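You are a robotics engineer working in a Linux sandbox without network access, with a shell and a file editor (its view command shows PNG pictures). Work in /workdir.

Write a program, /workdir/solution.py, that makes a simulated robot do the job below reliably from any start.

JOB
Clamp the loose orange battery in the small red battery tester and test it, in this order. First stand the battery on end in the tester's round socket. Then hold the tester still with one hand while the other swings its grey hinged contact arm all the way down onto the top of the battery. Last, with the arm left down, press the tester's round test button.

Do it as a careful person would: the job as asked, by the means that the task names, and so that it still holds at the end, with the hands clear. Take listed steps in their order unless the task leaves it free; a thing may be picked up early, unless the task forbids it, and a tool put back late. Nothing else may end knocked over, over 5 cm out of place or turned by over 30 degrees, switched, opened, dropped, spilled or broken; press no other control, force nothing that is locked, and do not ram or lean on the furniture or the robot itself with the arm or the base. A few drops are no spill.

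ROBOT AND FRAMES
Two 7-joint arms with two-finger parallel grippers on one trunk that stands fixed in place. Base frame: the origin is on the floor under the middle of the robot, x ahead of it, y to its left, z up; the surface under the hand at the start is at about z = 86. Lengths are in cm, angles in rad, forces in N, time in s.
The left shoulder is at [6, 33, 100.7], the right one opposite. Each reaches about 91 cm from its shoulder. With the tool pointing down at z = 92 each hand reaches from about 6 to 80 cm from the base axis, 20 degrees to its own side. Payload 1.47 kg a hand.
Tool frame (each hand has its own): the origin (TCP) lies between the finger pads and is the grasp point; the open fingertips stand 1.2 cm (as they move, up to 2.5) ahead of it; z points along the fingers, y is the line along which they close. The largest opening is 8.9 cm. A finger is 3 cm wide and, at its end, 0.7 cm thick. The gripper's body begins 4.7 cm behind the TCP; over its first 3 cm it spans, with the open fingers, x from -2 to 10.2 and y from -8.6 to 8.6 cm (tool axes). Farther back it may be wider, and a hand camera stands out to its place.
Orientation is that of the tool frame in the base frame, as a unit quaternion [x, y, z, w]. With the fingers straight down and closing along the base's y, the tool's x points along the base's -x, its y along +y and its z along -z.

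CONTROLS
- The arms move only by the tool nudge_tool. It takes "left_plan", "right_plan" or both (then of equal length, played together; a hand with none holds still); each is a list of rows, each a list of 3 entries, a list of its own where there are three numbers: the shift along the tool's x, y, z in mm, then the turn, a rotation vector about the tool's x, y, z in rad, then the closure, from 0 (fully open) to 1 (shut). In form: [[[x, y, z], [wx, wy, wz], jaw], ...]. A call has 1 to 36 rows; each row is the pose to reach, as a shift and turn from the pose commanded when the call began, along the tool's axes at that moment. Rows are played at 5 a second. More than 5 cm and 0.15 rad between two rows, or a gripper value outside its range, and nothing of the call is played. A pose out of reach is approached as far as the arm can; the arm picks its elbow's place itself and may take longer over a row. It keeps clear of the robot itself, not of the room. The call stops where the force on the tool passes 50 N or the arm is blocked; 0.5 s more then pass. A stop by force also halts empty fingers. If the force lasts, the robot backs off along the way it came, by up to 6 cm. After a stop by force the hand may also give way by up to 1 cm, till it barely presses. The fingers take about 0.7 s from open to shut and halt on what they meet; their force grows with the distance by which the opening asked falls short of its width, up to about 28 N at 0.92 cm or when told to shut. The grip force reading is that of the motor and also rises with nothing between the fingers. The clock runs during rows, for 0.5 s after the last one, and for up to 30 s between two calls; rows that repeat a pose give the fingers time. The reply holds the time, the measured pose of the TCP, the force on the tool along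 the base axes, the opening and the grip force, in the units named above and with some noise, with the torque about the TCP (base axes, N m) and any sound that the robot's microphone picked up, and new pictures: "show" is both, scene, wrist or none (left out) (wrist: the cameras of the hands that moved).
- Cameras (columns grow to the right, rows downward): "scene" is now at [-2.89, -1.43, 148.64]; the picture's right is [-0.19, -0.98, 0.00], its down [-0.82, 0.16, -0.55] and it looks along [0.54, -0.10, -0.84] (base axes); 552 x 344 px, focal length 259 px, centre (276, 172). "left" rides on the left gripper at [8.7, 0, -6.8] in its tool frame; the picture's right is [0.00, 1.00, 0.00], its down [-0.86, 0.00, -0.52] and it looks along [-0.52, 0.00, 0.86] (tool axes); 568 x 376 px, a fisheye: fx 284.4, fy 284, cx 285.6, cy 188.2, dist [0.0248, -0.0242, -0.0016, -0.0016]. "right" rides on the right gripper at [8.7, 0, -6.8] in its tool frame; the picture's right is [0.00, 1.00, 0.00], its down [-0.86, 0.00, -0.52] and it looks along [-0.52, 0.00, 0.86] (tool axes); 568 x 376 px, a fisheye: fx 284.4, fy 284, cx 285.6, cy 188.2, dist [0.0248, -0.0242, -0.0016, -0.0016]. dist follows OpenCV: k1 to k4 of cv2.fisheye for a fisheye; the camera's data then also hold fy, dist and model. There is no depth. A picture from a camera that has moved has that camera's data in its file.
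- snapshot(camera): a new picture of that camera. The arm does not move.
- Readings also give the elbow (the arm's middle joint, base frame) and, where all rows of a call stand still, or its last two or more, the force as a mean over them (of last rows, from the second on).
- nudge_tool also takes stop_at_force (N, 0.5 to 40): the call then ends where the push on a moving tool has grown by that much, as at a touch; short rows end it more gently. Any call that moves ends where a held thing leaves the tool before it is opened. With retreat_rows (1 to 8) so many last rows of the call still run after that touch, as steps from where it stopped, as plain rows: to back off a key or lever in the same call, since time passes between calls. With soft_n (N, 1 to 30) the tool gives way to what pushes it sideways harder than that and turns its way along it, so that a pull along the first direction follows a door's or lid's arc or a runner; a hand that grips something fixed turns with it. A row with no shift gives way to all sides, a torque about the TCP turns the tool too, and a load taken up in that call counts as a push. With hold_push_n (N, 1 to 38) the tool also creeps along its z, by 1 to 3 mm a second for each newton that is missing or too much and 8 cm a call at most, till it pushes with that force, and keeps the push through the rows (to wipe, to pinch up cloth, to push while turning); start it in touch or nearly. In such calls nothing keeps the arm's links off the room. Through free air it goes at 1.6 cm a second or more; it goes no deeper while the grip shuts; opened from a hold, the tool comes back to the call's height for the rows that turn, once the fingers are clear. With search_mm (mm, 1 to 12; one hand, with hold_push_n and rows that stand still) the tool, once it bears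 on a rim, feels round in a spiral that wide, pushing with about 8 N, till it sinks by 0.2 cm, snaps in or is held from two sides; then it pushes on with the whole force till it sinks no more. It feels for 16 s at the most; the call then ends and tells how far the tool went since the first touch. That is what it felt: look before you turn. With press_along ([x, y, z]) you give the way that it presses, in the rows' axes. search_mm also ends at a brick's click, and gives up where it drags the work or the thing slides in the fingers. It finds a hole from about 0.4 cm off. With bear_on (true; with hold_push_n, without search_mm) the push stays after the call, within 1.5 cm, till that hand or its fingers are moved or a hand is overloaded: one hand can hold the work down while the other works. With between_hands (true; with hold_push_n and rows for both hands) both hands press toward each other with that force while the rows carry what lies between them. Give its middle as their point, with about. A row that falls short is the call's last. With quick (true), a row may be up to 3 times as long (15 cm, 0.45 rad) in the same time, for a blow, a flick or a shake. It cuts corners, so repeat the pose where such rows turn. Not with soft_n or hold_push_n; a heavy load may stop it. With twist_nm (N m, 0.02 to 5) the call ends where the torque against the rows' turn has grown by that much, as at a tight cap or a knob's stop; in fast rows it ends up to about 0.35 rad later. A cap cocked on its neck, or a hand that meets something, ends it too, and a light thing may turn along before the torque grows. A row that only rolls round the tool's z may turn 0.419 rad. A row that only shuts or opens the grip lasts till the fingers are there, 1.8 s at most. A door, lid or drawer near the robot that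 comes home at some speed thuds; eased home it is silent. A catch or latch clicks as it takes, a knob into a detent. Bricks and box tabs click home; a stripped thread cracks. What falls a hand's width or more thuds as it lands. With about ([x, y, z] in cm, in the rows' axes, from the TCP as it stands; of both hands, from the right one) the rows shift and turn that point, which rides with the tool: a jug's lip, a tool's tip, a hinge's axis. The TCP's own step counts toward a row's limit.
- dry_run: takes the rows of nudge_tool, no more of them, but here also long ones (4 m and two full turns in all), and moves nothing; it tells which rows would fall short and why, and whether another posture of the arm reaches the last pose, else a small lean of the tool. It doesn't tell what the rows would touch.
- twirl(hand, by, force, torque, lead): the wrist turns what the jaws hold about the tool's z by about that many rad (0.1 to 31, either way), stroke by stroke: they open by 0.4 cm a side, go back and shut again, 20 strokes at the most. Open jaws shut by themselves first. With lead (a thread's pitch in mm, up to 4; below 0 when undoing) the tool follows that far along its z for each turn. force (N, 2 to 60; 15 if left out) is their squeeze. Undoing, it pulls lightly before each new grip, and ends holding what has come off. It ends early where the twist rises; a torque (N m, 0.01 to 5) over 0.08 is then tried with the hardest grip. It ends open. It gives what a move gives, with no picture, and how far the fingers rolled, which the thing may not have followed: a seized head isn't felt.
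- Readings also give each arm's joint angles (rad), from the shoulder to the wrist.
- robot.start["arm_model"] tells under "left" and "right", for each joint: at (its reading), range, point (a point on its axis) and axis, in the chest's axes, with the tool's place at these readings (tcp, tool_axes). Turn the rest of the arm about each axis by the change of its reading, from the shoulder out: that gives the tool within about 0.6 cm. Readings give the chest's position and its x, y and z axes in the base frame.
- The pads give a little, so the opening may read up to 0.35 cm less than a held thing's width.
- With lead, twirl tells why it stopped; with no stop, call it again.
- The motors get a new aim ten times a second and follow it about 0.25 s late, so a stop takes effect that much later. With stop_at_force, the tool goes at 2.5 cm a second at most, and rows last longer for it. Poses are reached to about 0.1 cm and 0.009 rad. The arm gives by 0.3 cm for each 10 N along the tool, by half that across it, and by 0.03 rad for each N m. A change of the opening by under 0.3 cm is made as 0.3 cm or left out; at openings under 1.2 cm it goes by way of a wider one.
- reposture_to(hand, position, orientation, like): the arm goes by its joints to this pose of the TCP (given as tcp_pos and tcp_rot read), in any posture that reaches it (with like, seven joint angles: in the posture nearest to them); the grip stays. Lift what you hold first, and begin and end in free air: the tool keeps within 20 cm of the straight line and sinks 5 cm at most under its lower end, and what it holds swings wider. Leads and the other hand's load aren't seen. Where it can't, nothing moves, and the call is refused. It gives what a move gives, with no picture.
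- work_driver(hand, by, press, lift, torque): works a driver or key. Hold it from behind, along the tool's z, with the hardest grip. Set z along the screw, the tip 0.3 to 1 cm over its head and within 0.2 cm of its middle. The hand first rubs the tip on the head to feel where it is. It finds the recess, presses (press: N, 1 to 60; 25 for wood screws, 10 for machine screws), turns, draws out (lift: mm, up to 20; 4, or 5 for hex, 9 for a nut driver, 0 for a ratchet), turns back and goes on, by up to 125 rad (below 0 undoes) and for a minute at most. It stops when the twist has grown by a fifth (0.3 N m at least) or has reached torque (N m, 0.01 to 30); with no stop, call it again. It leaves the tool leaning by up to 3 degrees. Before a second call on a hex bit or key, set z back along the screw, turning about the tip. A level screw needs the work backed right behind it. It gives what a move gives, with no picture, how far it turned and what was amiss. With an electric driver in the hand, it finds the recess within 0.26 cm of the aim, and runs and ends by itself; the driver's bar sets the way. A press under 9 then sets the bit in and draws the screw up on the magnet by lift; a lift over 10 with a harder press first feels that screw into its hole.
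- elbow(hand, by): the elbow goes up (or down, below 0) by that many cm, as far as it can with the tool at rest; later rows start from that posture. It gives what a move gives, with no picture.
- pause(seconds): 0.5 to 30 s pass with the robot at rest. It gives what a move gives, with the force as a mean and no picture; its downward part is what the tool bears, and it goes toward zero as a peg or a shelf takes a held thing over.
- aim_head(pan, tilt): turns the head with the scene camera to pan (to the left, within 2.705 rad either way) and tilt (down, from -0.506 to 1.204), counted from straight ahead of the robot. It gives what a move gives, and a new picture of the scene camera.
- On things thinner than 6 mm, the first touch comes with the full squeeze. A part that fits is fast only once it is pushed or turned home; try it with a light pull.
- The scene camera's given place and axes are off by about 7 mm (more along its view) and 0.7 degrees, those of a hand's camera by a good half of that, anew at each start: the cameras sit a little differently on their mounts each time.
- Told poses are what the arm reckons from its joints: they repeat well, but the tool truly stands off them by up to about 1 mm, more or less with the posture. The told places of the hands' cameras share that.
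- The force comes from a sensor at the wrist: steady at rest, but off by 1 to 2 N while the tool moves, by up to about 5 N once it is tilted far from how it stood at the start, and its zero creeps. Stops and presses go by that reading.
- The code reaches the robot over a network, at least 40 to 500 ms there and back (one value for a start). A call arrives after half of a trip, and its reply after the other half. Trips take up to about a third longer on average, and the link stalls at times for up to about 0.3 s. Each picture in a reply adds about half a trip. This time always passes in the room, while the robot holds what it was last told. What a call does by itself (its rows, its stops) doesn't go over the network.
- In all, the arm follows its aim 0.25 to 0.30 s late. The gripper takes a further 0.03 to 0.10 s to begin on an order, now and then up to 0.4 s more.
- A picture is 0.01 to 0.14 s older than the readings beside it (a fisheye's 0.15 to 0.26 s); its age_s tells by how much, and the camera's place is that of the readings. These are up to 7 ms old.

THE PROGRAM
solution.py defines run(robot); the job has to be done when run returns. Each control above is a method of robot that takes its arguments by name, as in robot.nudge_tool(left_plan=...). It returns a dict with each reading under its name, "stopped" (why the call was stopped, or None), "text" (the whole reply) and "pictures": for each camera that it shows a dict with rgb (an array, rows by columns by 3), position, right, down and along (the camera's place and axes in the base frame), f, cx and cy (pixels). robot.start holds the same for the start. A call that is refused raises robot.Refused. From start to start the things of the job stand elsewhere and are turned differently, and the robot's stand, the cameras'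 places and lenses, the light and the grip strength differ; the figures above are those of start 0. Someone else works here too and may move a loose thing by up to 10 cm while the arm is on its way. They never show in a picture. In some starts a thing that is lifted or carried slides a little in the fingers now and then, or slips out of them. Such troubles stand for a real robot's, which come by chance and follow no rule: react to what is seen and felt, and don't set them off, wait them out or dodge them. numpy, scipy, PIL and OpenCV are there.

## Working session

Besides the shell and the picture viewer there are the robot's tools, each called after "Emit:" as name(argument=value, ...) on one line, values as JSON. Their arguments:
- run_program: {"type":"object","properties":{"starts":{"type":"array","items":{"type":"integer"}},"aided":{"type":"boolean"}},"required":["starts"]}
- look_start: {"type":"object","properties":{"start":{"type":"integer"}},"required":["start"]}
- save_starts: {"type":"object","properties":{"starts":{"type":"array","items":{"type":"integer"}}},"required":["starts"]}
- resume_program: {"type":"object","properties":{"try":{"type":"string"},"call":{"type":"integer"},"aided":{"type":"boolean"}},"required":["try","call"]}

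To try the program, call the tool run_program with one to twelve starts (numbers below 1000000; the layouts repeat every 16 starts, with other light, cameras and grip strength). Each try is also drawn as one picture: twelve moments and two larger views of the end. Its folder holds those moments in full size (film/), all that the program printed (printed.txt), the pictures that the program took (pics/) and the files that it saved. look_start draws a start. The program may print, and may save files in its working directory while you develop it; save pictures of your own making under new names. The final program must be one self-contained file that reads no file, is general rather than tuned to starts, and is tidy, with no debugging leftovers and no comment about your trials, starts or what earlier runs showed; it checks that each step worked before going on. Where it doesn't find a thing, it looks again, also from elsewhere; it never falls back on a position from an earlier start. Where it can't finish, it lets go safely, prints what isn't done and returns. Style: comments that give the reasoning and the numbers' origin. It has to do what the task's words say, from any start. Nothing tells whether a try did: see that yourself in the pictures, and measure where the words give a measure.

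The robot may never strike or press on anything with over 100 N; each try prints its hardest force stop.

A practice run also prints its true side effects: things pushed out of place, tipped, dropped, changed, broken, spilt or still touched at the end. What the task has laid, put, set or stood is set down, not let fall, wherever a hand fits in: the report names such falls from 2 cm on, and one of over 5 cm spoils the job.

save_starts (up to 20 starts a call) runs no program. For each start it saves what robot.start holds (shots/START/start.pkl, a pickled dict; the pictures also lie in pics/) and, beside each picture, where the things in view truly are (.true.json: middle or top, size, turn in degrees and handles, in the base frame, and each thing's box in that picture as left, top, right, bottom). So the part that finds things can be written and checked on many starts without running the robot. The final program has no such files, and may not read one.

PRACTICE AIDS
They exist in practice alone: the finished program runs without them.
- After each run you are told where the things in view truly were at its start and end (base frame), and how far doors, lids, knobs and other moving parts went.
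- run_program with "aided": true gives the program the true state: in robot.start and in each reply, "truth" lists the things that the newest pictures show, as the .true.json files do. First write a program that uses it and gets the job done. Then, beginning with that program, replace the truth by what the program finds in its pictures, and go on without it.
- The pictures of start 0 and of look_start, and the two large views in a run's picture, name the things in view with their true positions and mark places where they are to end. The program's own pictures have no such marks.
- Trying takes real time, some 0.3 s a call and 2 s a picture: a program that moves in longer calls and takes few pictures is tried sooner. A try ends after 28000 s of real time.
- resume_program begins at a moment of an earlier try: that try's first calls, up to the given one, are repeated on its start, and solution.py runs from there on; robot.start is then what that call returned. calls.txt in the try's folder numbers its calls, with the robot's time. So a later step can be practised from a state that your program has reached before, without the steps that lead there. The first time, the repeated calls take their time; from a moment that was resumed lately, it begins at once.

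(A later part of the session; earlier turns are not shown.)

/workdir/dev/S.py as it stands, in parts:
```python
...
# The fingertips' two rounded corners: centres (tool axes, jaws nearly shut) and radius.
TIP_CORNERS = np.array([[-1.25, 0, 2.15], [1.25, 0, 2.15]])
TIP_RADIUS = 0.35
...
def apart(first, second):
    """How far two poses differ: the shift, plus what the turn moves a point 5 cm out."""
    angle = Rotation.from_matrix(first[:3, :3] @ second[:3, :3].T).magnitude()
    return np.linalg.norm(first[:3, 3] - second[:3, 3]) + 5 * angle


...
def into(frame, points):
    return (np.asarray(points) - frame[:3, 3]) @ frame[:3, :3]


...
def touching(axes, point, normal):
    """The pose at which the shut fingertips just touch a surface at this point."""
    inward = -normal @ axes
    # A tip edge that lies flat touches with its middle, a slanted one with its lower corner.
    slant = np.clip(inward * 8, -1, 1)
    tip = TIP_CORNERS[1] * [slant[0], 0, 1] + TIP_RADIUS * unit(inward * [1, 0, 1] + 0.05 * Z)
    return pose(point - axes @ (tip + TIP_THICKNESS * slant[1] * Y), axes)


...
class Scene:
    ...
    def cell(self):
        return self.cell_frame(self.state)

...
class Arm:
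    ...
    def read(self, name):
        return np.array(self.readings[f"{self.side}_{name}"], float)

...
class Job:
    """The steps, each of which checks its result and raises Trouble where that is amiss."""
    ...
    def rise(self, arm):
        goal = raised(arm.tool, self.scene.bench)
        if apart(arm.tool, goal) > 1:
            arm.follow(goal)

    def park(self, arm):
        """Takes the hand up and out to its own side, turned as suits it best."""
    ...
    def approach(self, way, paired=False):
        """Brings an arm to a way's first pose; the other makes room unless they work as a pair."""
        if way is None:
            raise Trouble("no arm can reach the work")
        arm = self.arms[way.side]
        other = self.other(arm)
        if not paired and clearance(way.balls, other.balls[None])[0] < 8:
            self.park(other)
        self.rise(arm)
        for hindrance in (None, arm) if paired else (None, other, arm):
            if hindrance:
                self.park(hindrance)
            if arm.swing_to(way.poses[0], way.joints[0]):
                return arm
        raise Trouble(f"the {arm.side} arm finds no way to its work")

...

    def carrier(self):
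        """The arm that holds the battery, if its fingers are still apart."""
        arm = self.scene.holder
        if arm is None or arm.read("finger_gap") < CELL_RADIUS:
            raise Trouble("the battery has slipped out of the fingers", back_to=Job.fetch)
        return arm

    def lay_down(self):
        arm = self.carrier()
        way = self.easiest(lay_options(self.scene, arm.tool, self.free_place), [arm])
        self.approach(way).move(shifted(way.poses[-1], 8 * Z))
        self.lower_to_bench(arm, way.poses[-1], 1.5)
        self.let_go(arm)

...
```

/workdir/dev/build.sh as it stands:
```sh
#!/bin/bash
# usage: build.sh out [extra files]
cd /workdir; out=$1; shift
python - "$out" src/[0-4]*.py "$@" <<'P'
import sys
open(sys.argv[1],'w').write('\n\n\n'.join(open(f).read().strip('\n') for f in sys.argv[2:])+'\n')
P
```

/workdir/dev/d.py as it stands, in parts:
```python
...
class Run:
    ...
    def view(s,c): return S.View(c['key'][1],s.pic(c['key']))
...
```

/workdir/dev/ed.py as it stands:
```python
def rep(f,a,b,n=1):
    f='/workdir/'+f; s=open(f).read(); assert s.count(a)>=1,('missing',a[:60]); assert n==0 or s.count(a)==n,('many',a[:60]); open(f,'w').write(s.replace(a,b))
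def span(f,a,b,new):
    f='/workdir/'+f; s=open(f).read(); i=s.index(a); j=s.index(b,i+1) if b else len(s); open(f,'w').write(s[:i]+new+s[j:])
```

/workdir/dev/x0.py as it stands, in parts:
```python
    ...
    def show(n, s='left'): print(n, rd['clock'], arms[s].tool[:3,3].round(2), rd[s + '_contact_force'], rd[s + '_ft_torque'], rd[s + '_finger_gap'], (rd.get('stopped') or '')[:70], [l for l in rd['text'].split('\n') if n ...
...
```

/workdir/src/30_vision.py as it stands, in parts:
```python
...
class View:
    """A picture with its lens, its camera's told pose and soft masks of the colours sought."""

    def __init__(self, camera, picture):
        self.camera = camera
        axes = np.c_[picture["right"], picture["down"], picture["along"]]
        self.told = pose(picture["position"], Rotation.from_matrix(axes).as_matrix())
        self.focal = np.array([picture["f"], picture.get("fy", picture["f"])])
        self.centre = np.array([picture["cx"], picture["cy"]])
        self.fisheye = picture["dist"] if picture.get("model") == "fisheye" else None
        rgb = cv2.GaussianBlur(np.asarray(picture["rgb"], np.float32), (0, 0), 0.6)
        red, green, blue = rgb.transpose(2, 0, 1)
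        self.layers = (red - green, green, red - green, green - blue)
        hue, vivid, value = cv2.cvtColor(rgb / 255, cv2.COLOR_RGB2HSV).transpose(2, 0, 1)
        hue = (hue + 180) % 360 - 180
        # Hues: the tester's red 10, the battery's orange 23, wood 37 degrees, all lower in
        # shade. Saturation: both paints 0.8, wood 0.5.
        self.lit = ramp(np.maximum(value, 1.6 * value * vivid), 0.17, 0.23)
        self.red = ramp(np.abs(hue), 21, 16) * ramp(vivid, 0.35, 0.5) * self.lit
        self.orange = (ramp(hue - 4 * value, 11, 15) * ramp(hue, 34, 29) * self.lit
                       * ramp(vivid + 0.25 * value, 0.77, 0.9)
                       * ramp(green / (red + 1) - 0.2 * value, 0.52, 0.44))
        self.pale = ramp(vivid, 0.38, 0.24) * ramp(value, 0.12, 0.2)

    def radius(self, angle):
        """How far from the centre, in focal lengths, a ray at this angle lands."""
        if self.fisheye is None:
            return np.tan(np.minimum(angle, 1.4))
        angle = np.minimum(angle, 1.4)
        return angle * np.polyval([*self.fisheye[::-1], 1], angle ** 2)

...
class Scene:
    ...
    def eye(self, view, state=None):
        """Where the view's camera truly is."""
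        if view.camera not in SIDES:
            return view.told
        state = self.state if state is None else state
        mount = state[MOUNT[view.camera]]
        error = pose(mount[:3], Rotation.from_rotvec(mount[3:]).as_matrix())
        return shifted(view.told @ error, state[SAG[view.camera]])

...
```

```bash
cd /workdir && cat > src/00_head.py <<'E'
"""Clamp the orange battery in the red battery tester and test it.

The hand cameras find both things by fitting their outlines to the pictures. One hand pinches the
lying battery with a leaning grip, rights it and feels it into the socket while the other watches.
A fingertip presses it home. Then one hand grips the tester's housing while the other leads the
contact arm down, and last a fingertip presses the test button till it clicks.

Lengths are in cm and forces in N; angles are in degrees except for joints and the filter's state.
"""
import itertools
from collections import namedtuple

import cv2
import numpy as np
from scipy import ndimage
from scipy.spatial.transform import Rotation

SIDES = ("left", "right")
X, Y, Z = np.eye(3)

# The tester's shape, triangulated from close pictures of it. Its frame lies on the bench under the
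# middle of its plate; x runs from the socket's end to the button's, and the dial faces -y.
# Boxes are given by two opposite corners, discs by the middle of their face.
PLATE = np.array([[-4.97, -3.22, 0.1], [4.97, 3.22, 1.58]])
HOUSING = np.array([[-1.9, 1.27, 1.2], [4.97, 3.22, 8.49]])
EDGE_RADIUS = 0.33                                          # of those two red boxes
POST = np.array([[-4.6, 0.95, 1.6], [-2.4, 1.55, 7.2]])     # carries the hinge
CUP = np.array([[-4.5, -1.75, 1.6], [-2.5, 0.25, 3.8]])     # the socket's outside
DIAL, DIAL_RADIUS = np.array([1.5, 1.19, 5.19]), 2.5
BUTTON, BUTTON_RADIUS = np.array([2.0, -1.45, 1.92]), 1.1
SOCKET, SOCKET_BORE = np.array([-3.5, -0.77, 3.8]), 0.8     # its rim and inner radius
SOCKET_FLOOR = 1.9
HINGE = np.array([-3.5, 1.25, 7.2])
# The contact arm ("lever") lying level, from its hinge; its angle when open and on a battery.
LEVER = np.array([[-1.1, -4.8, -0.2], [1.1, 0.0, 0.2]])
LEVER_OPEN, LEVER_DOWN = 95.0, 4.0

# The battery ("cell") is an AA, 14 by 50 mm. Its orange sleeve spans these distances from its
# middle; a grey collar beyond marks the plus end, which goes up, under the contact arm's "+".
CELL_RADIUS, CELL_HALF = 0.71, 2.5
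CELL_WIDTH = 2 * CELL_RADIUS
SLEEVE, SLEEVE_RADIUS = np.array([-2.42, 1.25]), 0.68
CELL_TOP = np.r_[SOCKET[:2], SOCKET_FLOOR + 2 * CELL_HALF + 0.05]   # its nub when it is home
# Pinched this far from its middle, it has its lower half free for the socket, in which it stands
# by itself from a depth of about its own width on.
PINCH_SPOT = 1.35
SAFE_DEPTH = 1.0

# The gripper, from the robot's description: the shut fingertips reach 2.5 cm past the TCP, and
# their edge ends in two rounded corners, with their centres here (tool axes, either way along x).
FULL_OPENING = 8.9
TIP_CORNER, TIP_RADIUS, TIP_THICKNESS = np.array([1.25, 0, 2.15]), 0.35, 0.7
CAMERA_PLACE = np.array([8.7, 0, -6.8])


class Trouble(Exception):
    """A step didn't work; the message says what was seen or felt.

    The step is tried again, unless the trouble is final or names an earlier one to go back to.
    """

    def __init__(self, message, back_to=None, final=False):
        super().__init__(message)
        self.back_to, self.final = back_to, final
E
cd dev && python - <<'E'
from ed import *
rep('src/00_head.py',"by itself from a depth of about its own width on.","by itself once it is half way in.")
rep('src/10_geom.py',"TIP_CORNERS[1]","TIP_CORNER")
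V='src/30_vision.py'
rep(V,'''        self.focal = np.array([picture["f"], picture.get("fy", picture["f"])])''','''        self.focal = np.array([picture["f"], picture["fy"]])''')
rep(V,'''        self.fisheye = picture["dist"] if picture.get("model") == "fisheye" else None''','''        self.fisheye = picture["dist"]''')
rep(V,'''        if self.fisheye is None:
            return np.tan(np.minimum(angle, 1.4))
''','')
rep(V,'''        if view.camera not in SIDES:
            return view.told
''','')
rep(V,'''"""A picture with its lens, its camera's told pose and soft masks of the colours sought."""''','''"""A hand camera's picture, with its lens, its told pose and soft masks of the colours sought."""''')
E
grep -n TIP_CORNERS ../src/*; ./build.sh dev/S.py src/50_job.py; ./build.sh solution.py src/50_job.py dev/trace.py; python -c "import S"
```

```text
(no output)
```

Emit:
run_program(starts=[15,16,17,18,19,20,21,22,23,24,25,26])

```text
start 15: the program ran to its end; ended at 186 s after 105 calls; force stops 0; side effects: none; picture: runs/022_start15/film.png
truly, at the start (base frame, cm): rechargeable battery middle [37.5, 12.0, 86.7], turned -90.0 degrees; tester slot top [33.1, -3.7, 87.9], turned -11.0 degrees; battery tester middle [36.6, -3.7, 90.2], turned -11.0 degrees; battery tester contact arm middle [33.5, -1.5, 95.6], turned to 95.0 degrees (shut 0.0, open 95.0); battery tester test button middle [38.3, -5.5, 87.7], slid to -0.0 (shut 0.0, open 0.2); rechargeable battery middle [34.5, -25.0, 86.7], turned -90.0 degrees; rolled socks middle [53.5, -37.0, 88.3]; rolled socks middle [62.5, -37.0, 88.6]; middle bench drawer middle [42.2, -8.3, 72.2], slid to 0.0 (shut 0.0, open 32.8)
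truly, at the end (base frame, cm): rechargeable battery middle [33.2, -3.7, 90.5], turned 99.0 degrees; tester slot top [33.2, -3.7, 87.9], turned -11.0 degrees; battery tester middle [36.7, -3.7, 90.2], turned -11.0 degrees; battery tester contact arm middle [33.1, -4.0, 93.5], turned to 4.8 degrees (shut 0.0, open 95.0); battery tester test button middle [38.4, -5.5, 87.7], slid to -0.0 (shut 0.0, open 0.2); rechargeable battery middle [34.5, -25.0, 86.7], turned -90.0 degrees; rolled socks middle [53.5, -37.0, 88.3]; press stud middle [54.0, -50.8, 86.6], turned -90.0 degrees; press stud middle [54.7, -54.0, 86.6], turned -90.0 degrees; press stud middle [54.0, -57.2, 86.6], turned -90.0 degrees; press stud middle [56.2, -56.4, 86.6], turned -90.0 degrees; press stud middle [57.6, -52.9, 86.6], turned -90.0 degrees; stud tray middle [57.0, -54.0, 86.6], turned -90.0 degrees; press stud middle [57.6, -54.7, 86.6], turned -90.0 degrees; press stud middle [59.0, -49.3, 86.6], turned -90.0 degrees; press stud middle [57.7, -58.0, 86.6], turned -90.0 degrees
truly, parts that move: battery tester contact arm turns from 0 (shut) to 95 (open) degrees: 95 at the start, 3.6 to 95 on the way, 4.8 at the end; battery tester test button slides from 0 (shut) to 2 (open) mm: -0 at the start, -0 to 2 on the way, -0 at the end; middle bench drawer slides from 0 (shut) to 328 (open) mm: 0 at the start, 0 to 0 on the way, 0 at the end; stud press lever turns from 0 (shut) to 28 (open) degrees: -0 at the start, -0 to -0 on the way, -0 at the end; left bench drawer slides from 0 (shut) to 328 (open) mm: 0 at the start, 0 to 0 on the way, 0 at the end; battery charger power switch slides from 0 (shut) to 12 (open) mm: 0 at the start, 0 to 0 on the way, 0 at the end; battery charger fast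 switch slides from 0 (shut) to 12 (open) mm: 0 at the start, 0 to 0 on the way, 0 at the end; wind-up lantern power switch slides from 0 (shut) to 12 (open) mm: -0 at the start, -0 to -0 on the way, -0 at the end
pecks 1 peck[ 0.07  0.01 -0.56] home -0.15 home -0.02
1 x Done: the battery is

start 16: the program ran to its end; ended at 201 s after 106 calls; force stops 0; side effects: none; picture: runs/022_start16/film.png
truly, at the start (base frame, cm): rechargeable battery middle [37.5, 7.0, 86.7], turned -90.0 degrees; tester slot top [42.2, -5.6, 87.9], turned -167.0 degrees; battery tester middle [39.0, -7.1, 90.2], turned -167.0 degrees; battery tester contact arm middle [42.7, -7.8, 95.6], turned to 95.0 degrees (shut 0.0, open 95.0); battery tester test button middle [36.7, -6.1, 87.7], slid to -0.0 (shut 0.0, open 0.2); rechargeable battery middle [34.5, -30.0, 86.7], turned -90.0 degrees; rolled socks middle [53.5, -42.0, 88.3]; middle bench drawer middle [42.2, -13.3, 72.2], slid to 0.0 (shut 0.0, open 32.8); checked tea towel middle [62.7, 19.8, 86.1], its own corners [[50.5, 32.3, 86.1], [50.0, 8.5, 86.1], [74.1, 7.8, 86.1], [74.6, 31.7, 86.1]], 100% lying open; rolled socks middle [62.5, -42.0, 88.6]
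truly, at the end (base frame, cm): rechargeable battery middle [42.2, -5.4, 90.5], turned -67.0 degrees; tester slot top [42.2, -5.5, 87.9], turned -167.0 degrees; battery tester middle [38.9, -7.0, 90.2], turned -167.0 degrees; battery tester contact arm middle [42.1, -5.1, 93.5], turned to 5.1 degrees (shut 0.0, open 95.0); battery tester test button middle [36.7, -6.0, 87.7], slid to -0.0 (shut 0.0, open 0.2); rechargeable battery middle [34.5, -30.0, 86.7], turned -90.0 degrees; rolled socks middle [53.5, -42.0, 88.3]; press stud middle [54.0, -55.8, 86.6], turned -90.0 degrees; press stud middle [54.7, -59.0, 86.6], turned -90.0 degrees; press stud middle [54.0, -62.2, 86.6], turned -90.0 degrees; press stud middle [57.6, -57.9, 86.6], turned -90.0 degrees; press stud middle [59.0, -54.3, 86.6], turned -90.0 degrees; stud tray middle [57.0, -59.0, 86.6], turned -90.0 degrees; press stud middle [56.2, -61.4, 86.6], turned -90.0 degrees; stud press lever middle [60.4, -77.0, 112.7], turned to -0.0 degrees (shut 0.0, open 28.0); press stud middle [57.6, -59.7, 86.6], turned -90.0 degrees
truly, parts that move: battery tester contact arm turns from 0 (shut) to 95 (open) degrees: 95 at the start, 3.3 to 95 on the way, 5.1 at the end; battery tester test button slides from 0 (shut) to 2 (open) mm: -0 at the start, -0 to 2 on the way, -0 at the end; middle bench drawer slides from 0 (shut) to 328 (open) mm: 0 at the start, 0 to 0 on the way, 0 at the end; stud press lever turns from 0 (shut) to 28 (open) degrees: -0 at the start, -0 to -0 on the way, -0 at the end; battery charger power switch slides from 0 (shut) to 12 (open) mm: 0 at the start, 0 to 0 on the way, 0 at the end; felt pads drawer slides from 0 (shut) to 105 (open) mm: 0 at the start, 0 to 0 on the way, 0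 at the end; battery charger fast switch slides from 0 (shut) to 12 (open) mm: 0 at the start, 0 to 0 on the way, 0 at the end; left bench drawer slides from 0 (shut) to 328 (open) mm: 0 at the start, 0 to 0 on the way, 0 at the end
pecks 1 peck[-0.    0.01 -0.72] home -0.15 home -0.03
1 x Done: the battery is

start 17: the program ran to its end; ended at 175 s after 106 calls; force stops 0; side effects: none; picture: runs/022_start17/film.png
truly, at the start (base frame, cm): rechargeable battery middle [37.5, 12.0, 86.7], turned -90.0 degrees; tester slot top [50.1, -1.2, 87.9], turned -166.0 degrees; battery tester middle [46.9, -2.9, 90.2], turned -166.0 degrees; battery tester contact arm middle [50.6, -3.4, 95.6], turned to 95.0 degrees (shut 0.0, open 95.0); battery tester test button middle [44.6, -1.9, 87.7], slid to -0.0 (shut 0.0, open 0.2); rechargeable battery middle [34.5, -25.0, 86.7], turned -90.0 degrees; checked tea towel middle [62.7, 24.8, 86.1], its own corners [[50.5, 37.3, 86.1], [50.0, 13.5, 86.1], [74.1, 12.8, 86.1], [74.6, 36.7, 86.1]], 100% lying open; rolled socks middle [53.5, -37.0, 88.3]
truly, at the end (base frame, cm): rechargeable battery middle [50.1, -1.2, 90.5], turned -75.0 degrees; tester slot top [50.1, -1.2, 87.9], turned -166.0 degrees; battery tester middle [46.9, -2.8, 90.2], turned -166.0 degrees; battery tester contact arm middle [50.0, -0.9, 93.5], turned to 5.0 degrees (shut 0.0, open 95.0); battery tester test button middle [44.6, -1.9, 87.7], slid to -0.0 (shut 0.0, open 0.2); rechargeable battery middle [34.5, -25.0, 86.7], turned -90.0 degrees; rolled socks middle [53.5, -37.0, 88.3]; press stud middle [54.0, -50.8, 86.6], turned -90.0 degrees; press stud middle [54.7, -54.0, 86.6], turned -90.0 degrees; press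 stud middle [54.0, -57.2, 86.6], turned -90.0 degrees; press stud middle [56.2, -56.4, 86.6], turned -90.0 degrees; press stud middle [57.6, -52.9, 86.6], turned -90.0 degrees; stud tray middle [57.0, -54.0, 86.6], turned -90.0 degrees; press stud middle [57.6, -54.7, 86.6], turned -90.0 degrees; press stud middle [59.0, -49.3, 86.6], turned -90.0 degrees; press stud middle [57.7, -58.0, 86.6], turned -90.0 degrees
truly, parts that move: battery tester contact arm turns from 0 (shut) to 95 (open) degrees: 95 at the start, 3 to 95 on the way, 5 at the end; battery tester test button slides from 0 (shut) to 2 (open) mm: -0 at the start, -0 to 2 on the way, -0 at the end; battery charger power switch slides from 0 (shut) to 12 (open) mm: 0 at the start, 0 to 0 on the way, 0 at the end; middle bench drawer slides from 0 (shut) to 328 (open) mm: 0 at the start, 0 to 0 on the way, 0 at the end; battery charger fast switch slides from 0 (shut) to 12 (open) mm: 0 at the start, 0 to 0 on the way, 0 at the end; battery charger contact arm turns from 0 (shut) to 95 (open) degrees: 95 at the start, 95 to 95 on the way, 95 at the end; wind-up lantern power switch slides from 0 (shut) to 12 (open) mm: -0 at the start, -0 to -0 on the way, -0 at the end; wind-up lantern crank turns from 0 (shut) to 360 (open) degrees: -0 at the start, -0 to -0 on the way, -0 at the end
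pecks 2 peck[-0.11  0.01 -0.47] home -0.21 home -0.18
1 x Done: the battery is

start 18: the program ran to its end; ended at 190 s after 106 calls; force stops 0; side effects: none; picture: runs/022_start18/film.png
truly, at the start (base frame, cm): rechargeable battery middle [37.5, 2.0, 86.7], turned -90.0 degrees; tester slot top [43.9, -3.1, 87.9], turned -141.0 degrees; battery tester middle [41.7, -5.9, 90.2], turned -141.0 degrees; battery tester contact arm middle [45.3, -4.9, 95.6], turned to 95.0 degrees (shut 0.0, open 95.0); battery tester test button middle [39.2, -6.0, 87.7], slid to -0.0 (shut 0.0, open 0.2); rechargeable battery middle [34.5, -35.0, 86.7], turned -90.0 degrees; checked tea towel middle [62.7, 14.8, 86.1], its own corners [[50.5, 27.3, 86.1], [50.0, 3.5, 86.1], [74.1, 2.8, 86.1], [74.6, 26.7, 86.1]], 100% lying open; middle bench drawer middle [42.2, -18.3, 72.2], slid to 0.0 (shut 0.0, open 32.8); rolled socks middle [53.5, -47.0, 88.3]
truly, at the end (base frame, cm): rechargeable battery middle [43.9, -3.1, 90.5], turned -21.0 degrees; tester slot top [43.9, -3.1, 87.9], turned -141.0 degrees; battery tester middle [41.7, -5.9, 90.2], turned -141.0 degrees; battery tester contact arm middle [43.7, -2.8, 93.5], turned to 4.6 degrees (shut 0.0, open 95.0); battery tester test button middle [39.2, -6.0, 87.7], slid to -0.0 (shut 0.0, open 0.2); rechargeable battery middle [34.5, -35.0, 86.7], turned -90.0 degrees; rolled socks middle [53.5, -47.0, 88.3]; press stud middle [54.0, -60.8, 86.6], turned -90.0 degrees; press stud middle [54.7, -64.0, 86.6], turned -90.0 degrees; rolled socks middle [62.5, -47.0, 88.6]; press stud middle [59.0, -59.3, 86.6], turned -90.0 degrees; press stud middle [54.0, -67.2, 86.6], turned -90.0 degrees
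truly, parts that move: battery tester contact arm turns from 0 (shut) to 95 (open) degrees: 95 at the start, 3.5 to 95 on the way, 4.6 at the end; battery tester test button slides from 0 (shut) to 2 (open) mm: -0 at the start, -0 to 2 on the way, -0 at the end; middle bench drawer slides from 0 (shut) to 328 (open) mm: 0 at the start, 0 to 0 on the way, 0 at the end; battery charger power switch slides from 0 (shut) to 12 (open) mm: 0 at the start, 0 to 0 on the way, 0 at the end; wind-up lantern power switch slides from 0 (shut) to 12 (open) mm: -0 at the start, -0 to -0 on the way, -0 at the end; left bench drawer slides from 0 (shut) to 328 (open) mm: 0 at the start, 0 to 0 on the way, 0 at the end; wind-up lantern crank turns from 0 (shut) to 360 (open) degrees: -0 at the start, -0 to -0 on the way, -0 at the end; battery charger fast switch slides from 0 (shut) to 12 (open) mm: 0 at the start, 0 to 0 on the way, 0 at the end
pecks 1 peck[-0.05  0.06 -0.66] home -0.10 home -0.17
1 x Done: the battery is

start 19: the program ran to its end; ended at 181 s after 104 calls; force stops 0; side effects: none; picture: runs/022_start19/film.png
truly, at the start (base frame, cm): rechargeable battery middle [37.5, 2.0, 86.7], turned -90.0 degrees; tester slot top [44.2, 3.8, 87.9], turned -78.0 degrees; battery tester middle [45.6, 0.5, 90.2], turned -78.0 degrees; battery tester contact arm middle [46.4, 4.3, 95.6], turned to 95.0 degrees (shut 0.0, open 95.0); battery tester test button middle [44.7, -1.7, 87.7], slid to -0.0 (shut 0.0, open 0.2); rechargeable battery middle [34.5, -35.0, 86.7], turned -90.0 degrees; checked tea towel middle [62.7, 14.8, 86.1], its own corners [[50.5, 27.3, 86.1], [50.0, 3.5, 86.1], [74.1, 2.8, 86.1], [74.6, 26.7, 86.1]], 100% lying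 open
truly, at the end (base frame, cm): rechargeable battery middle [44.2, 3.9, 90.5], turned 22.0 degrees; tester slot top [44.3, 3.9, 87.9], turned -78.0 degrees; battery tester middle [45.7, 0.7, 90.2], turned -78.0 degrees; battery tester contact arm middle [43.9, 3.9, 93.5], turned to 5.1 degrees (shut 0.0, open 95.0); rechargeable battery middle [34.5, -35.0, 86.7], turned -90.0 degrees; rolled socks middle [53.5, -47.0, 88.3]; press stud middle [54.0, -60.8, 86.6], turned -90.0 degrees; press stud middle [54.7, -64.0, 86.6], turned -90.0 degrees; rolled socks middle [62.5, -47.0, 88.6]; press stud middle [59.0, -59.3, 86.6], turned -90.0 degrees; press stud middle [54.0, -67.2, 86.6], turned -90.0 degrees
truly, parts that move: battery tester contact arm turns from 0 (shut) to 95 (open) degrees: 95 at the start, 3.7 to 95 on the way, 5.1 at the end; battery tester test button slides from 0 (shut) to 2 (open) mm: -0 at the start, -0 to 2 on the way, -0 at the end; wind-up lantern power switch slides from 0 (shut) to 12 (open) mm: -0 at the start, -0 to -0 on the way, -0 at the end; middle bench drawer slides from 0 (shut) to 328 (open) mm: 0 at the start, 0 to 0 on the way, 0 at the end; battery charger power switch slides from 0 (shut) to 12 (open) mm: 0 at the start, 0 to 0 on the way, 0 at the end; left bench drawer slides from 0 (shut) to 328 (open) mm: 0 at the start, 0 to 0 on the way, 0 at the end; wind-up lantern crank turns from 0 (shut) to 360 (open) degrees: -0 at the start, -0 to -0 on the way, -0 at the end; battery charger fast switch slides from 0 (shut) to 12 (open) mm: 0 at the start, 0 to 0 on the way, 0 at the end
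pecks 1 peck[-0.1   0.05 -0.67] home -0.15 home -0.08
1 x Done: the battery is

start 20: the program ran to its end; ended at 197 s after 106 calls; force stops 0; side effects: none; picture: runs/022_start20/film.png
truly, at the start (base frame, cm): rechargeable battery middle [42.5, 7.0, 86.7], turned -90.0 degrees; tester slot top [46.4, -6.3, 87.9], turned -15.0 degrees; battery tester middle [50.0, -6.5, 90.2], turned -15.0 degrees; battery tester contact arm middle [47.0, -4.1, 95.6], turned to 95.0 degrees (shut 0.0, open 95.0); battery tester test button middle [51.5, -8.4, 87.7], slid to -0.0 (shut 0.0, open 0.2); rechargeable battery middle [39.5, -30.0, 86.7], turned -90.0 degrees
truly, at the end (base frame, cm): rechargeable battery middle [46.4, -6.3, 90.5], turned 87.0 degrees; tester slot top [46.4, -6.3, 87.9], turned -15.0 degrees; battery tester middle [50.0, -6.5, 90.2], turned -15.0 degrees; battery tester contact arm middle [46.3, -6.7, 93.5], turned to 5.1 degrees (shut 0.0, open 95.0); battery tester test button middle [51.5, -8.4, 87.7], slid to -0.0 (shut 0.0, open 0.2); rechargeable battery middle [39.5, -30.0, 86.7], turned -90.0 degrees; rolled socks middle [58.5, -42.0, 88.3]
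truly, parts that move: battery tester contact arm turns from 0 (shut) to 95 (open) degrees: 95 at the start, 3.2 to 95 on the way, 5.1 at the end; battery tester test button slides from 0 (shut) to 2 (open) mm: -0 at the start, -0 to 2 on the way, -0 at the end; middle bench drawer slides from 0 (shut) to 328 (open) mm: 0 at the start, 0 to 0 on the way, 0 at the end; battery charger power switch slides from 0 (shut) to 12 (open) mm: 0 at the start, 0 to 0 on the way, 0 at the end; battery charger fast switch slides from 0 (shut) to 12 (open) mm: 0 at the start, 0 to 0 on the way, 0 at the end; wind-up lantern power switch slides from 0 (shut) to 12 (open) mm: -0 at the start, -0 to -0 on the way, -0 at the end; left bench drawer slides from 0 (shut) to 328 (open) mm: 0 at the start, 0 to 0 on the way, 0 at the end; battery charger contact arm turns from 0 (shut) to 95 (open) degrees: 95 at the start, 95 to 95 on the way, 95 at the end
pecks 1 peck[ 0.03  0.04 -0.49] home -0.18 home -0.07
1 x Done: the battery is

start 21: the program ran to its end; ended at 289 s after 150 calls; force stops 0; side effects: none; picture: runs/022_start21/film.png
truly, at the start (base frame, cm): rechargeable battery middle [37.5, 7.0, 86.7], turned -90.0 degrees; tester slot top [37.4, -13.0, 87.9], turned 112.0 degrees; battery tester middle [35.4, -10.0, 90.2], turned 112.0 degrees; battery tester contact arm middle [35.3, -13.8, 95.6], turned to 95.0 degrees (shut 0.0, open 95.0); battery tester test button middle [36.0, -7.6, 87.7], slid to -0.0 (shut 0.0, open 0.2); rechargeable battery middle [34.5, -30.0, 86.7], turned -90.0 degrees; checked tea towel middle [62.7, 19.8, 86.1], its own corners [[50.4, 32.3, 86.1], [50.0, 8.5, 86.1], [74.1, 7.8, 86.1], [74.6, 31.7, 86.1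]], 100% lying open; rolled socks middle [53.6, -42.0, 88.3]
truly, at the end (base frame, cm): rechargeable battery middle [37.5, -12.9, 90.5], turned -147.0 degrees; tester slot top [37.4, -12.9, 87.9], turned 112.0 degrees; battery tester middle [35.4, -10.0, 90.2], turned 112.0 degrees; battery tester contact arm middle [37.7, -12.8, 93.5], turned to 5.0 degrees (shut 0.0, open 95.0); battery tester test button middle [36.0, -7.6, 87.7], slid to -0.0 (shut 0.0, open 0.2); rechargeable battery middle [34.5, -30.0, 86.7], turned -90.0 degrees; rolled socks middle [53.6, -42.0, 88.3]; press stud middle [54.0, -55.8, 86.6], turned -90.0 degrees; press stud middle [54.7, -59.0, 86.6], turned -90.0 degrees; press stud middle [54.0, -62.2, 86.6], turned -90.0 degrees; press stud middle [57.6, -57.9, 86.6], turned -90.0 degrees; press stud middle [59.0, -54.3, 86.6], turned -90.0 degrees; stud tray middle [57.0, -59.0, 86.6], turned -90.0 degrees; press stud middle [56.2, -61.4, 86.6], turned -90.0 degrees; stud press lever middle [60.4, -77.0, 112.7], turned to -0.0 degrees (shut 0.0, open 28.0); press stud middle [57.6, -59.7, 86.6], turned -90.0 degrees
truly, parts that move: battery tester contact arm turns from 0 (shut) to 95 (open) degrees: 95 at the start, 3.6 to 95 on the way, 5 at the end; battery tester test button slides from 0 (shut) to 2 (open) mm: -0 at the start, -0 to 2 on the way, -0 at the end; middle bench drawer slides from 0 (shut) to 328 (open) mm: 0 at the start, 0 to 0 on the way, 0 at the end; battery charger power switch slides from 0 (shut) to 12 (open) mm: 0 at the start, 0 to 0 on the way, 0 at the end; battery charger fast switch slides from 0 (shut) to 12 (open) mm: 0 at the start, 0 to 0 on the way, 0 at the end; felt pads drawer slides from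 0 (shut) to 105 (open) mm: 0 at the start, 0 to 0 on the way, 0 at the end; stud press lever turns from 0 (shut) to 28 (open) degrees: -0 at the start, -0 to -0 on the way, -0 at the end; battery charger contact arm turns from 0 (shut) to 95 (open) degrees: 95 at the start, 95 to 95 on the way, 95 at the end
pecks 4 peck[ 0.03 -0.15 -0.66] home -0.16 home -0.02
2 x Trying to pick the battery up: the battery has slipped out of the fingers
1 x Done: the battery is

start 22: the program ran to its end; ended at 207 s after 111 calls; force stops 0; side effects: none; picture: runs/022_start22/film.png
truly, at the start (base frame, cm): rechargeable battery middle [42.5, 12.0, 86.7], turned -90.0 degrees; tester slot top [50.4, -7.0, 87.9], turned 41.0 degrees; battery tester middle [52.5, -4.1, 90.2], turned 41.0 degrees; battery tester contact arm middle [48.9, -5.3, 95.6], turned to 95.0 degrees (shut 0.0, open 95.0); battery tester test button middle [55.0, -3.9, 87.7], slid to -0.0 (shut 0.0, open 0.2); rechargeable battery middle [39.5, -25.0, 86.7], turned -90.0 degrees; checked tea towel middle [67.7, 24.8, 86.1], its own corners [[55.5, 37.3, 86.1], [55.0, 13.5, 86.1], [79.1, 12.8, 86.1], [79.6, 36.7, 86.1]], 100% lying open
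truly, at the end (base frame, cm): rechargeable battery middle [50.5, -7.1, 90.5], turned 142.0 degrees; tester slot top [50.5, -7.0, 87.9], turned 42.0 degrees; battery tester middle [52.6, -4.1, 90.2], turned 42.0 degrees; battery tester contact arm middle [50.7, -7.3, 93.5], turned to 5.1 degrees (shut 0.0, open 95.0); battery tester test button middle [55.0, -3.9, 87.7], slid to -0.0 (shut 0.0, open 0.2); rechargeable battery middle [39.5, -25.0, 86.7], turned -90.0 degrees; rolled socks middle [58.5, -37.0, 88.3]; press stud middle [59.0, -50.8, 86.6], turned -90.0 degrees; press stud middle [59.7, -54.0, 86.6], turned -90.0 degrees; press stud middle [59.0, -57.2, 86.6], turned -90.0 degrees; stud press lever middle [65.4, -72.0, 112.7], turned to -0.0 degrees (shut 0.0, open 28.0)
truly, parts that move: battery tester contact arm turns from 0 (shut) to 95 (open) degrees: 95 at the start, 3.7 to 95 on the way, 5.1 at the end; battery tester test button slides from 0 (shut) to 2 (open) mm: -0 at the start, -0 to 2 on the way, -0 at the end; middle bench drawer slides from 0 (shut) to 328 (open) mm: 0 at the start, 0 to 0 on the way, 0 at the end; battery charger power switch slides from 0 (shut) to 12 (open) mm: 0 at the start, 0 to 0 on the way, 0 at the end; battery charger fast switch slides from 0 (shut) to 12 (open) mm: 0 at the start, 0 to 0 on the way, 0 at the end; stud press lever turns from 0 (shut) to 28 (open) degrees: -0 at the start, -0 to -0 on the way, -0 at the end; battery charger contact arm turns from 0 (shut) to 95 (open) degrees: 95 at the start, 95 to 95 on the way, 95 at the end; left bench drawer slides from 0 (shut) to 328 (open) mm: 0 at the start, 0 to 0 on the way, 0 at the end
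pecks 3 peck[ 0.04 -0.05 -0.64] home -0.09 home 0.03
1 x Done: the battery is

start 23: the program ran to its end; ended at 213 s after 106 calls; force stops 0; side effects: none; picture: runs/022_start23/film.png
truly, at the start (base frame, cm): rechargeable battery middle [37.5, 7.0, 86.7], turned -90.0 degrees; tester slot top [38.1, -3.9, 87.9], turned 176.0 degrees; battery tester middle [34.6, -4.5, 90.2], turned 176.0 degrees; battery tester contact arm middle [38.0, -6.2, 95.6], turned to 95.0 degrees (shut 0.0, open 95.0); battery tester test button middle [32.7, -2.9, 87.7], slid to -0.0 (shut 0.0, open 0.2); rechargeable battery middle [34.5, -30.0, 86.7], turned -90.0 degrees; rolled socks middle [53.5, -42.0, 88.3]; checked tea towel middle [62.7, 19.8, 86.1], its own corners [[50.5, 32.3, 86.1], [50.0, 8.5, 86.1], [74.1, 7.8, 86.1], [74.6, 31.7, 86.1]], 100% lying open
truly, at the end (base frame, cm): rechargeable battery middle [38.2, -4.2, 90.5], turned -84.0 degrees; tester slot top [38.2, -4.2, 87.9], turned 174.0 degrees; battery tester middle [34.6, -4.6, 90.2], turned 174.0 degrees; battery tester contact arm middle [38.2, -3.9, 93.5], turned to 4.6 degrees (shut 0.0, open 95.0); battery tester test button middle [32.8, -3.0, 87.7], slid to -0.0 (shut 0.0, open 0.2); rechargeable battery middle [34.5, -30.0, 86.7], turned -90.0 degrees; rolled socks middle [53.5, -42.0, 88.3]; press stud middle [54.0, -55.8, 86.6], turned -90.0 degrees; press stud middle [54.7, -59.0, 86.6], turned -90.0 degrees; press stud middle [54.0, -62.2, 86.6], turned -90.0 degrees; press stud middle [57.6, -57.9, 86.6], turned -90.0 degrees; press stud middle [59.0, -54.3, 86.6], turned -90.0 degrees; stud tray middle [57.0, -59.0, 86.6], turned -90.0 degrees; press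 stud middle [56.2, -61.4, 86.6], turned -90.0 degrees; stud press lever middle [60.4, -77.0, 112.7], turned to -0.0 degrees (shut 0.0, open 28.0); press stud middle [57.6, -59.7, 86.6], turned -90.0 degrees
truly, parts that move: battery tester contact arm turns from 0 (shut) to 95 (open) degrees: 95 at the start, 3.5 to 95 on the way, 4.6 at the end; battery tester test button slides from 0 (shut) to 2 (open) mm: -0 at the start, -0 to 2 on the way, -0 at the end; stud press lever turns from 0 (shut) to 28 (open) degrees: -0 at the start, -0 to -0 on the way, -0 at the end; middle bench drawer slides from 0 (shut) to 328 (open) mm: 0 at the start, 0 to 0 on the way, 0 at the end; left bench drawer slides from 0 (shut) to 328 (open) mm: 0 at the start, 0 to 0 on the way, 0 at the end; battery charger power switch slides from 0 (shut) to 12 (open) mm: 0 at the start, 0 to 0 on the way, 0 at the end; felt pads drawer slides from 0 (shut) to 105 (open) mm: 0 at the start, 0 to 0 on the way, 0 at the end
pecks 1 peck[-0.03 -0.05 -0.72] home -0.10 home 0.00
1 x Done: the battery is

start 24: the program ran to its end; ended at 191 s after 107 calls; force stops 0; side effects: none; picture: runs/022_start24/film.png
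truly, at the start (base frame, cm): rechargeable battery middle [42.5, 12.0, 86.7], turned -90.0 degrees; tester slot top [40.0, 0.5, 87.9], turned -137.0 degrees; battery tester middle [38.0, -2.4, 90.2], turned -137.0 degrees; battery tester contact arm middle [41.6, -1.1, 95.6], turned to 95.0 degrees (shut 0.0, open 95.0); battery tester test button middle [35.5, -2.7, 87.7], slid to -0.0 (shut 0.0, open 0.2); rechargeable battery middle [39.5, -25.0, 86.7], turned -90.0 degrees; rolled socks middle [58.5, -37.0, 88.3]
truly, at the end (base frame, cm): rechargeable battery middle [39.9, 0.6, 90.5], turned -37.0 degrees; tester slot top [39.9, 0.6, 87.9], turned -137.0 degrees; battery tester middle [37.9, -2.3, 90.2], turned -137.0 degrees; battery tester contact arm middle [39.7, 0.9, 93.5], turned to 5.0 degrees (shut 0.0, open 95.0); battery tester test button middle [35.4, -2.6, 87.7], slid to -0.0 (shut 0.0, open 0.2); rechargeable battery middle [39.5, -25.0, 86.7], turned -90.0 degrees; felt pads drawer middle [47.0, -80.5, 131.1], slid to 0.0 (shut 0.0, open 10.5); rolled socks middle [58.5, -37.0, 88.3]; press stud middle [59.0, -50.8, 86.6], turned -90.0 degrees; tap seals drawer middle [47.0, -80.5, 138.1], slid to 0.0 (shut 0.0, open 10.5); press stud middle [59.7, -54.0, 86.6], turned -90.0 degrees; press stud middle [59.0, -57.2, 86.6], turned -90.0 degrees; stud press lever middle [65.4, -72.0, 112.7], turned to -0.0 degrees (shut 0.0, open 28.0)
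truly, parts that move: battery tester contact arm turns from 0 (shut) to 95 (open) degrees: 95 at the start, 2.9 to 95 on the way, 5 at the end; battery tester test button slides from 0 (shut) to 2 (open) mm: -0 at the start, -0 to 2 on the way, -0 at the end; stud press lever turns from 0 (shut) to 28 (open) degrees: -0 at the start, -0 to -0 on the way, -0 at the end; middle bench drawer slides from 0 (shut) to 328 (open) mm: 0 at the start, 0 to 0 on the way, 0 at the end; felt pads drawer slides from 0 (shut) to 105 (open) mm: 0 at the start, 0 to 0 on the way, 0 at the end; tap seals drawer slides from 0 (shut) to 105 (open) mm: 0 at the start, 0 to 0 on the way, 0 at the end; left bench drawer slides from 0 (shut) to 328 (open) mm: 0 at the start, 0 to 0 on the way, 0 at the end; battery charger power switch slides from 0 (shut) to 12 (open) mm: 0 at the start, 0 to 0 on the way, 0 at the end
pecks 1 peck[-0.05  0.03 -0.66] home -0.17 home -0.08
1 x Done: the battery is

start 25: the program ran to its end; ended at 232 s after 111 calls; force stops 0; side effects: none; picture: runs/022_start25/film.png
truly, at the start (base frame, cm): rechargeable battery middle [37.5, 7.0, 86.7], turned -90.0 degrees; tester slot top [40.7, -4.9, 87.9], turned 83.0 degrees; battery tester middle [40.4, -1.4, 90.2], turned 83.0 degrees; battery tester contact arm middle [38.4, -4.7, 95.6], turned to 95.0 degrees (shut 0.0, open 95.0); battery tester test button middle [42.0, 0.4, 87.7], slid to -0.0 (shut 0.0, open 0.2); rechargeable battery middle [34.5, -30.0, 86.7], turned -90.0 degrees; checked tea towel middle [62.7, 19.8, 86.1], its own corners [[50.5, 32.3, 86.1], [50.0, 8.5, 86.1], [74.1, 7.8, 86.1], [74.6, 31.7, 86.1]], 100% lying open; rolled socks middle [53.5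, -42.0, 88.3]
truly, at the end (base frame, cm): rechargeable battery middle [40.7, -4.9, 90.5], turned -174.0 degrees; tester slot top [40.6, -4.9, 87.9], turned 83.0 degrees; battery tester middle [40.3, -1.4, 90.2], turned 83.0 degrees; battery tester contact arm middle [40.9, -5.0, 93.5], turned to 4.4 degrees (shut 0.0, open 95.0); battery tester test button middle [41.9, 0.4, 87.7], slid to -0.0 (shut 0.0, open 0.2); rechargeable battery middle [34.5, -30.0, 86.7], turned -90.0 degrees; rolled socks middle [53.5, -42.0, 88.3]; press stud middle [54.0, -55.8, 86.6], turned -90.0 degrees; press stud middle [54.7, -59.0, 86.6], turned -90.0 degrees; press stud middle [54.0, -62.2, 86.6], turned -90.0 degrees; felt pads drawer middle [42.0, -85.5, 131.1], slid to 0.0 (shut 0.0, open 10.5); press stud middle [57.6, -57.9, 86.6], turned -90.0 degrees; press stud middle [59.0, -54.3, 86.6], turned -90.0 degrees; stud tray middle [57.0, -59.0, 86.6], turned -90.0 degrees; press stud middle [56.2, -61.4, 86.6], turned -90.0 degrees; stud press lever middle [60.4, -77.0, 112.7], turned to -0.0 degrees (shut 0.0, open 28.0)
truly, parts that move: battery tester contact arm turns from 0 (shut) to 95 (open) degrees: 95 at the start, 3.8 to 95 on the way, 4.4 at the end; battery tester test button slides from 0 (shut) to 2 (open) mm: -0 at the start, -0 to 2 on the way, -0 at the end; stud press lever turns from 0 (shut) to 28 (open) degrees: -0 at the start, -0 to -0 on the way, -0 at the end; middle bench drawer slides from 0 (shut) to 328 (open) mm: 0 at the start, 0 to 0 on the way, 0 at the end; battery charger power switch slides from 0 (shut) to 12 (open) mm: 0 at the start, 0 to 0 on the way, 0 at the end; battery charger fast switch slides from 0 (shut) to 12 (open)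 mm: 0 at the start, 0 to 0 on the way, 0 at the end; battery charger contact arm turns from 0 (shut) to 95 (open) degrees: 95 at the start, 95 to 95 on the way, 95 at the end; wind-up lantern power switch slides from 0 (shut) to 12 (open) mm: -0 at the start, -0 to -0 on the way, -0 at the end
pecks 3 peck[-0.05 -0.04 -0.63] home -0.18 home -0.04
1 x Done: the battery is

start 26: the program ran to its end; ended at 200 s after 106 calls; force stops 0; side effects: none; picture: runs/022_start26/film.png
truly, at the start (base frame, cm): rechargeable battery middle [37.5, 12.0, 86.7], turned -90.0 degrees; tester slot top [33.7, 2.3, 87.9], turned -32.0 degrees; battery tester middle [37.0, 1.1, 90.2], turned -32.0 degrees; battery tester contact arm middle [34.8, 4.2, 95.6], turned to 95.0 degrees (shut 0.0, open 95.0); battery tester test button middle [38.0, -1.2, 87.7], slid to -0.0 (shut 0.0, open 0.2); rechargeable battery middle [34.5, -25.0, 86.7], turned -90.0 degrees; rolled socks middle [53.5, -37.0, 88.3]; middle bench drawer middle [42.2, -8.3, 72.2], slid to 0.0 (shut 0.0, open 32.8); rolled socks middle [62.5, -37.0, 88.6]; checked tea towel middle [62.7, 24.8, 86.1], its own corners [[50.5, 37.3, 86.1], [50.0, 13.5, 86.1], [74.1, 12.8, 86.1], [74.6, 36.7, 86.1]], 100% lying open
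truly, at the end (base frame, cm): rechargeable battery middle [33.7, 2.3, 90.5], turned 79.0 degrees; tester slot top [33.6, 2.2, 87.9], turned -31.0 degrees; battery tester middle [37.0, 1.1, 90.2], turned -31.0 degrees; battery tester contact arm middle [33.5, 2.0, 93.5], turned to 4.5 degrees (shut 0.0, open 95.0); battery tester test button middle [38.0, -1.2, 87.7], slid to -0.0 (shut 0.0, open 0.2); rechargeable battery middle [34.5, -25.0, 86.7], turned -90.0 degrees; rolled socks middle [53.5, -37.0, 88.3]; press stud middle [54.0, -50.8, 86.6], turned -90.0 degrees; stud press lever middle [60.4, -72.0, 112.7], turned to -0.0 degrees (shut 0.0, open 28.0); press stud middle [54.7, -54.0, 86.6], turned -90.0 degrees; press stud middle [54.0, -57.2, 86.6], turned -90.0 degrees; press stud middle [56.2, -56.4, 86.6], turned -90.0 degrees; press stud middle [57.6, -52.9, 86.6], turned -90.0 degrees; stud tray middle [57.0, -54.0, 86.6], turned -90.0 degrees; press stud middle [57.6, -54.7, 86.6], turned -90.0 degrees; press stud middle [59.0, -49.3, 86.6], turned -90.0 degrees
truly, parts that move: battery tester contact arm turns from 0 (shut) to 95 (open) degrees: 95 at the start, 3.5 to 95 on the way, 4.5 at the end; battery tester test button slides from 0 (shut) to 2 (open) mm: -0 at the start, -0 to 2 on the way, -0 at the end; middle bench drawer slides from 0 (shut) to 328 (open) mm: 0 at the start, 0 to 0 on the way, 0 at the end; stud press lever turns from 0 (shut) to 28 (open) degrees: -0 at the start, -0 to -0 on the way, -0 at the end; left bench drawer slides from 0 (shut) to 328 (open) mm: 0 at the start, 0 to 0 on the way, 0 at the end; battery charger power switch slides from 0 (shut) to 12 (open) mm: 0 at the start, 0 to 0 on the way, 0 at the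 end; battery charger fast switch slides from 0 (shut) to 12 (open) mm: 0 at the start, 0 to 0 on the way, 0 at the end; wind-up lantern power switch slides from 0 (shut) to 12 (open) mm: -0 at the start, -0 to -0 on the way, -0 at the end
pecks 1 peck[-0.01  0.13 -0.51] home -0.17 home -0.05
1 x Done: the battery is
```

```bash
cd /workdir && for r in 022_start21 017_start6 017_start8; do echo == $r; grep -B6 -A0 "Trying" runs/$r/trace.txt | sed 's/STOP stopped in row.*/TOUCH/' | cut -c1-220 | grep -v tester; done; grep -A12 Trying runs/022_start21/trace.txt | grep "cell "; ls runs/022_start21/pics | head -40 | tr '\n' ' '
```

```text
== 022_start21
   cell r True score 0.96 0.92/55  [37.54  7.01 86.7 ] [-1.    0.01 -0.  ] 
#36 63.7 nudge r [35.14  6.99 89.53] F [0.2, 0.6, 0.1] g 3.59 s=5   
#37 66.5 nudge r [35.14  7.   88.65] F [0.6, 0.1, 0.2] g 3.59 s=3 TOUCH
#38 67.5 nudge r [35.14  6.99 88.74] F [0.3, 0.5, -0.3] g 3.59    
#39 69.2 nudge r [35.14  6.99 88.75] F [0.3, 0.5, -0.2] g 1.36    
#40 70.9 nudge r [35.2   7.01 91.78] F [0.2, 0.3, -0.5] g 0.0  TOUCH
Trying to pick the battery up: the battery has slipped out of the fingers
--
   cell r True score 0.97 0.95/57  [37.61  6.94 86.68] [-1.    0.01 -0.  ] 
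#54 94.7 nudge r [35.25  7.02 89.56] F [0.9, 0.5, -0.1] g 3.55 s=5   
#55 97.3 nudge r [35.2   7.06 88.64] F [0.2, 0.0, 0.6] g 3.55 s=3 TOUCH
#56 98.4 nudge r [35.22  6.93 88.75] F [0.4, 0.0, 0.0] g 3.55    
#57 100.3 nudge r [35.22  6.95 88.75] F [0.5, 0.0, -0.1] g 1.36    
#58 102.0 nudge r [35.19  6.92 91.78] F [0.2, 0.3, -0.3] g 0.0  TOUCH
Trying to pick the battery up: the battery has slipped out of the fingers
== 017_start6
   cell r True score 0.99 0.92/55  [42.46 11.94 86.77] [-1. -0. -0.] 
#36 55.0 nudge r [40.02 11.94 89.54] F [0.1, 0.2, 0.0] g 3.6 s=5   
#37 57.4 nudge r [40.04 11.96 88.7 ] F [0.0, 0.2, 0.8] g 3.6 s=3 TOUCH
#38 58.3 nudge r [40.07 11.84 88.8 ] F [0.4, 0.3, 0.5] g 3.6    
#39 60.0 nudge r [40.08 11.84 88.81] F [0.3, 0.2, 0.6] g 1.36    
#40 61.8 nudge r [40.1  11.89 91.78] F [0.2, 0.4, 0.1] g 0.0  TOUCH
Trying to pick the battery up: the battery has slipped out of the fingers
== 017_start8
#43 66.6 repos r [ 38.74   2.06 109.05] F [0.3, 0.0, 0.2] g 0.0    dq 0.06
   way left 2.0
#44 68.8 repos l [ 50.32   7.59 109.06] F [-0.3, 1.2, 0.7] g 8.89    dq 0.02
#45 70.6 nudge l [ 50.25   7.95 103.31] F [0.2, 1.5, 0.3] g 8.89    
   TRUTH ery:([40.0, 12.5, 86.7], -97.0, 90) ter:([38.0, -2.4, 90.2], -137.0, 0) arm:95.0 ton:-0.0
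Trying to stand it in the socket: the battery has slipped out of the fingers
   cell r True score 0.96 0.95/57  [37.59  6.93 86.68] [-1. -0.  0.] 
   cell r True score 1.00 0.85/51  [37.61  6.94 86.67] [-1.    0.01  0.  ] 
   cell r True score 0.95 1.00/60  [37.65  6.85 86.67] [-1.  0. -0.] 
   cell r True score 1.00 0.85/51  [37.67  6.87 86.67] [-1.    0.01  0.  ] 
000_left.json 000_left.png 000_right.json 000_right.png 000_scene.json 000_scene.png 006_left.json 006_left.png 012_left.json 012_left.png 020_right.json 020_right.png 026_right.json 026_right.png 031_left.json 031_left.png 040_right.json 040_right.png 044_right.json 044_right.png 057_right.json 057_right.png 063_right.json 063_right.png 067_right.json 067_right.png 079_right.json 079_right.png 085_right.json 085_right.png 089_right.json 089_right.png 102_left.json 102_left.png 106_left.json 106_left.png 108_right.json 108_right.png 111_left.json 111_left.png 
```

```bash
cd /workdir/dev && python - <<'E'
from ed import *
J='src/50_job.py'
rep(J,'''            self.park(other)
        self.rise(arm)
''','''            self.park(other)
        self.rise(arm)
        if arm is self.scene.holder:
            self.carrier()      # a slip ends the rise early, too low for a swing
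''')
span(J,"    def carrier(self):","    def lay_down(",'''    def carrier(self):
        """The arm that holds the battery, if its fingers are still apart."""
        scene, arm = self.scene, self.scene.holder
        if arm is None or arm.read("finger_gap") < CELL_RADIUS:
            # Lost right over the socket it may stand in it, which pressing it home will show.
            aside = np.linalg.norm((into(scene.tester, scene.cell[:3, 3]) - SOCKET)[:2])
            raise Trouble("the battery has slipped out of the fingers",
                          back_to=Job.seat if aside < SOCKET_BORE else Job.fetch)
        return arm

''')
rep(J,'back_to','go_to',0); rep('src/00_head.py','back_to','go_to',0)
rep('src/00_head.py','names an earlier one to go back to','names another one to go to')
E
./build.sh dev/S.py src/50_job.py; cat t2.py; nproc
```

```text
from cam import *
import S,time,sys,io,contextlib
class R:
    Refused=Exception
for s in range(16):
    R.start=pickle.load(open(f'/workdir/shots/{s}/start.pkl','rb')); t=truth(s); t0=time.time()
    with contextlib.redirect_stdout(io.StringIO()):
        j=S.Job(R); j.find_tester(); sc=j.scene
        for c in S.SIDES: sc.see_lying_cell(S.View(c,R.start['pictures'][c]))
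    p=j.plan_pinch(); q=j.plan_insertion(j.arms[p.side],p.poses[-1])
    seat=j.easiest(S.poke_options(sc,S.CELL_TOP)); r1=S.room_beside_tester(sc,S.shifted(seat.poses[-1],S.Z),0)
    c=S.cheapest([pair for arm in j.arms.values() for pair in S.best_pairs(j.ways(arm,S.hold_options(sc)),j.ways(j.other(arm),S.swing_options(sc)))])
    r0=S.room_beside_tester(sc,q[0].poses[-1],1.42)
    sc.lever=4; b=j.easiest(S.poke_options(sc,S.BUTTON)); r2=S.room_beside_tester(sc,S.shifted(b.poses[-1],S.Z),0)
    print(s,round(sc.yaw),' '.join(f'{w.side[0]}{w.cost:.1f}' for w in (p,*q,seat,*c,b)),'room %.2f %.2f %.2f'%(r0,r1,r2),round(time.time()-t0,1))
2
```

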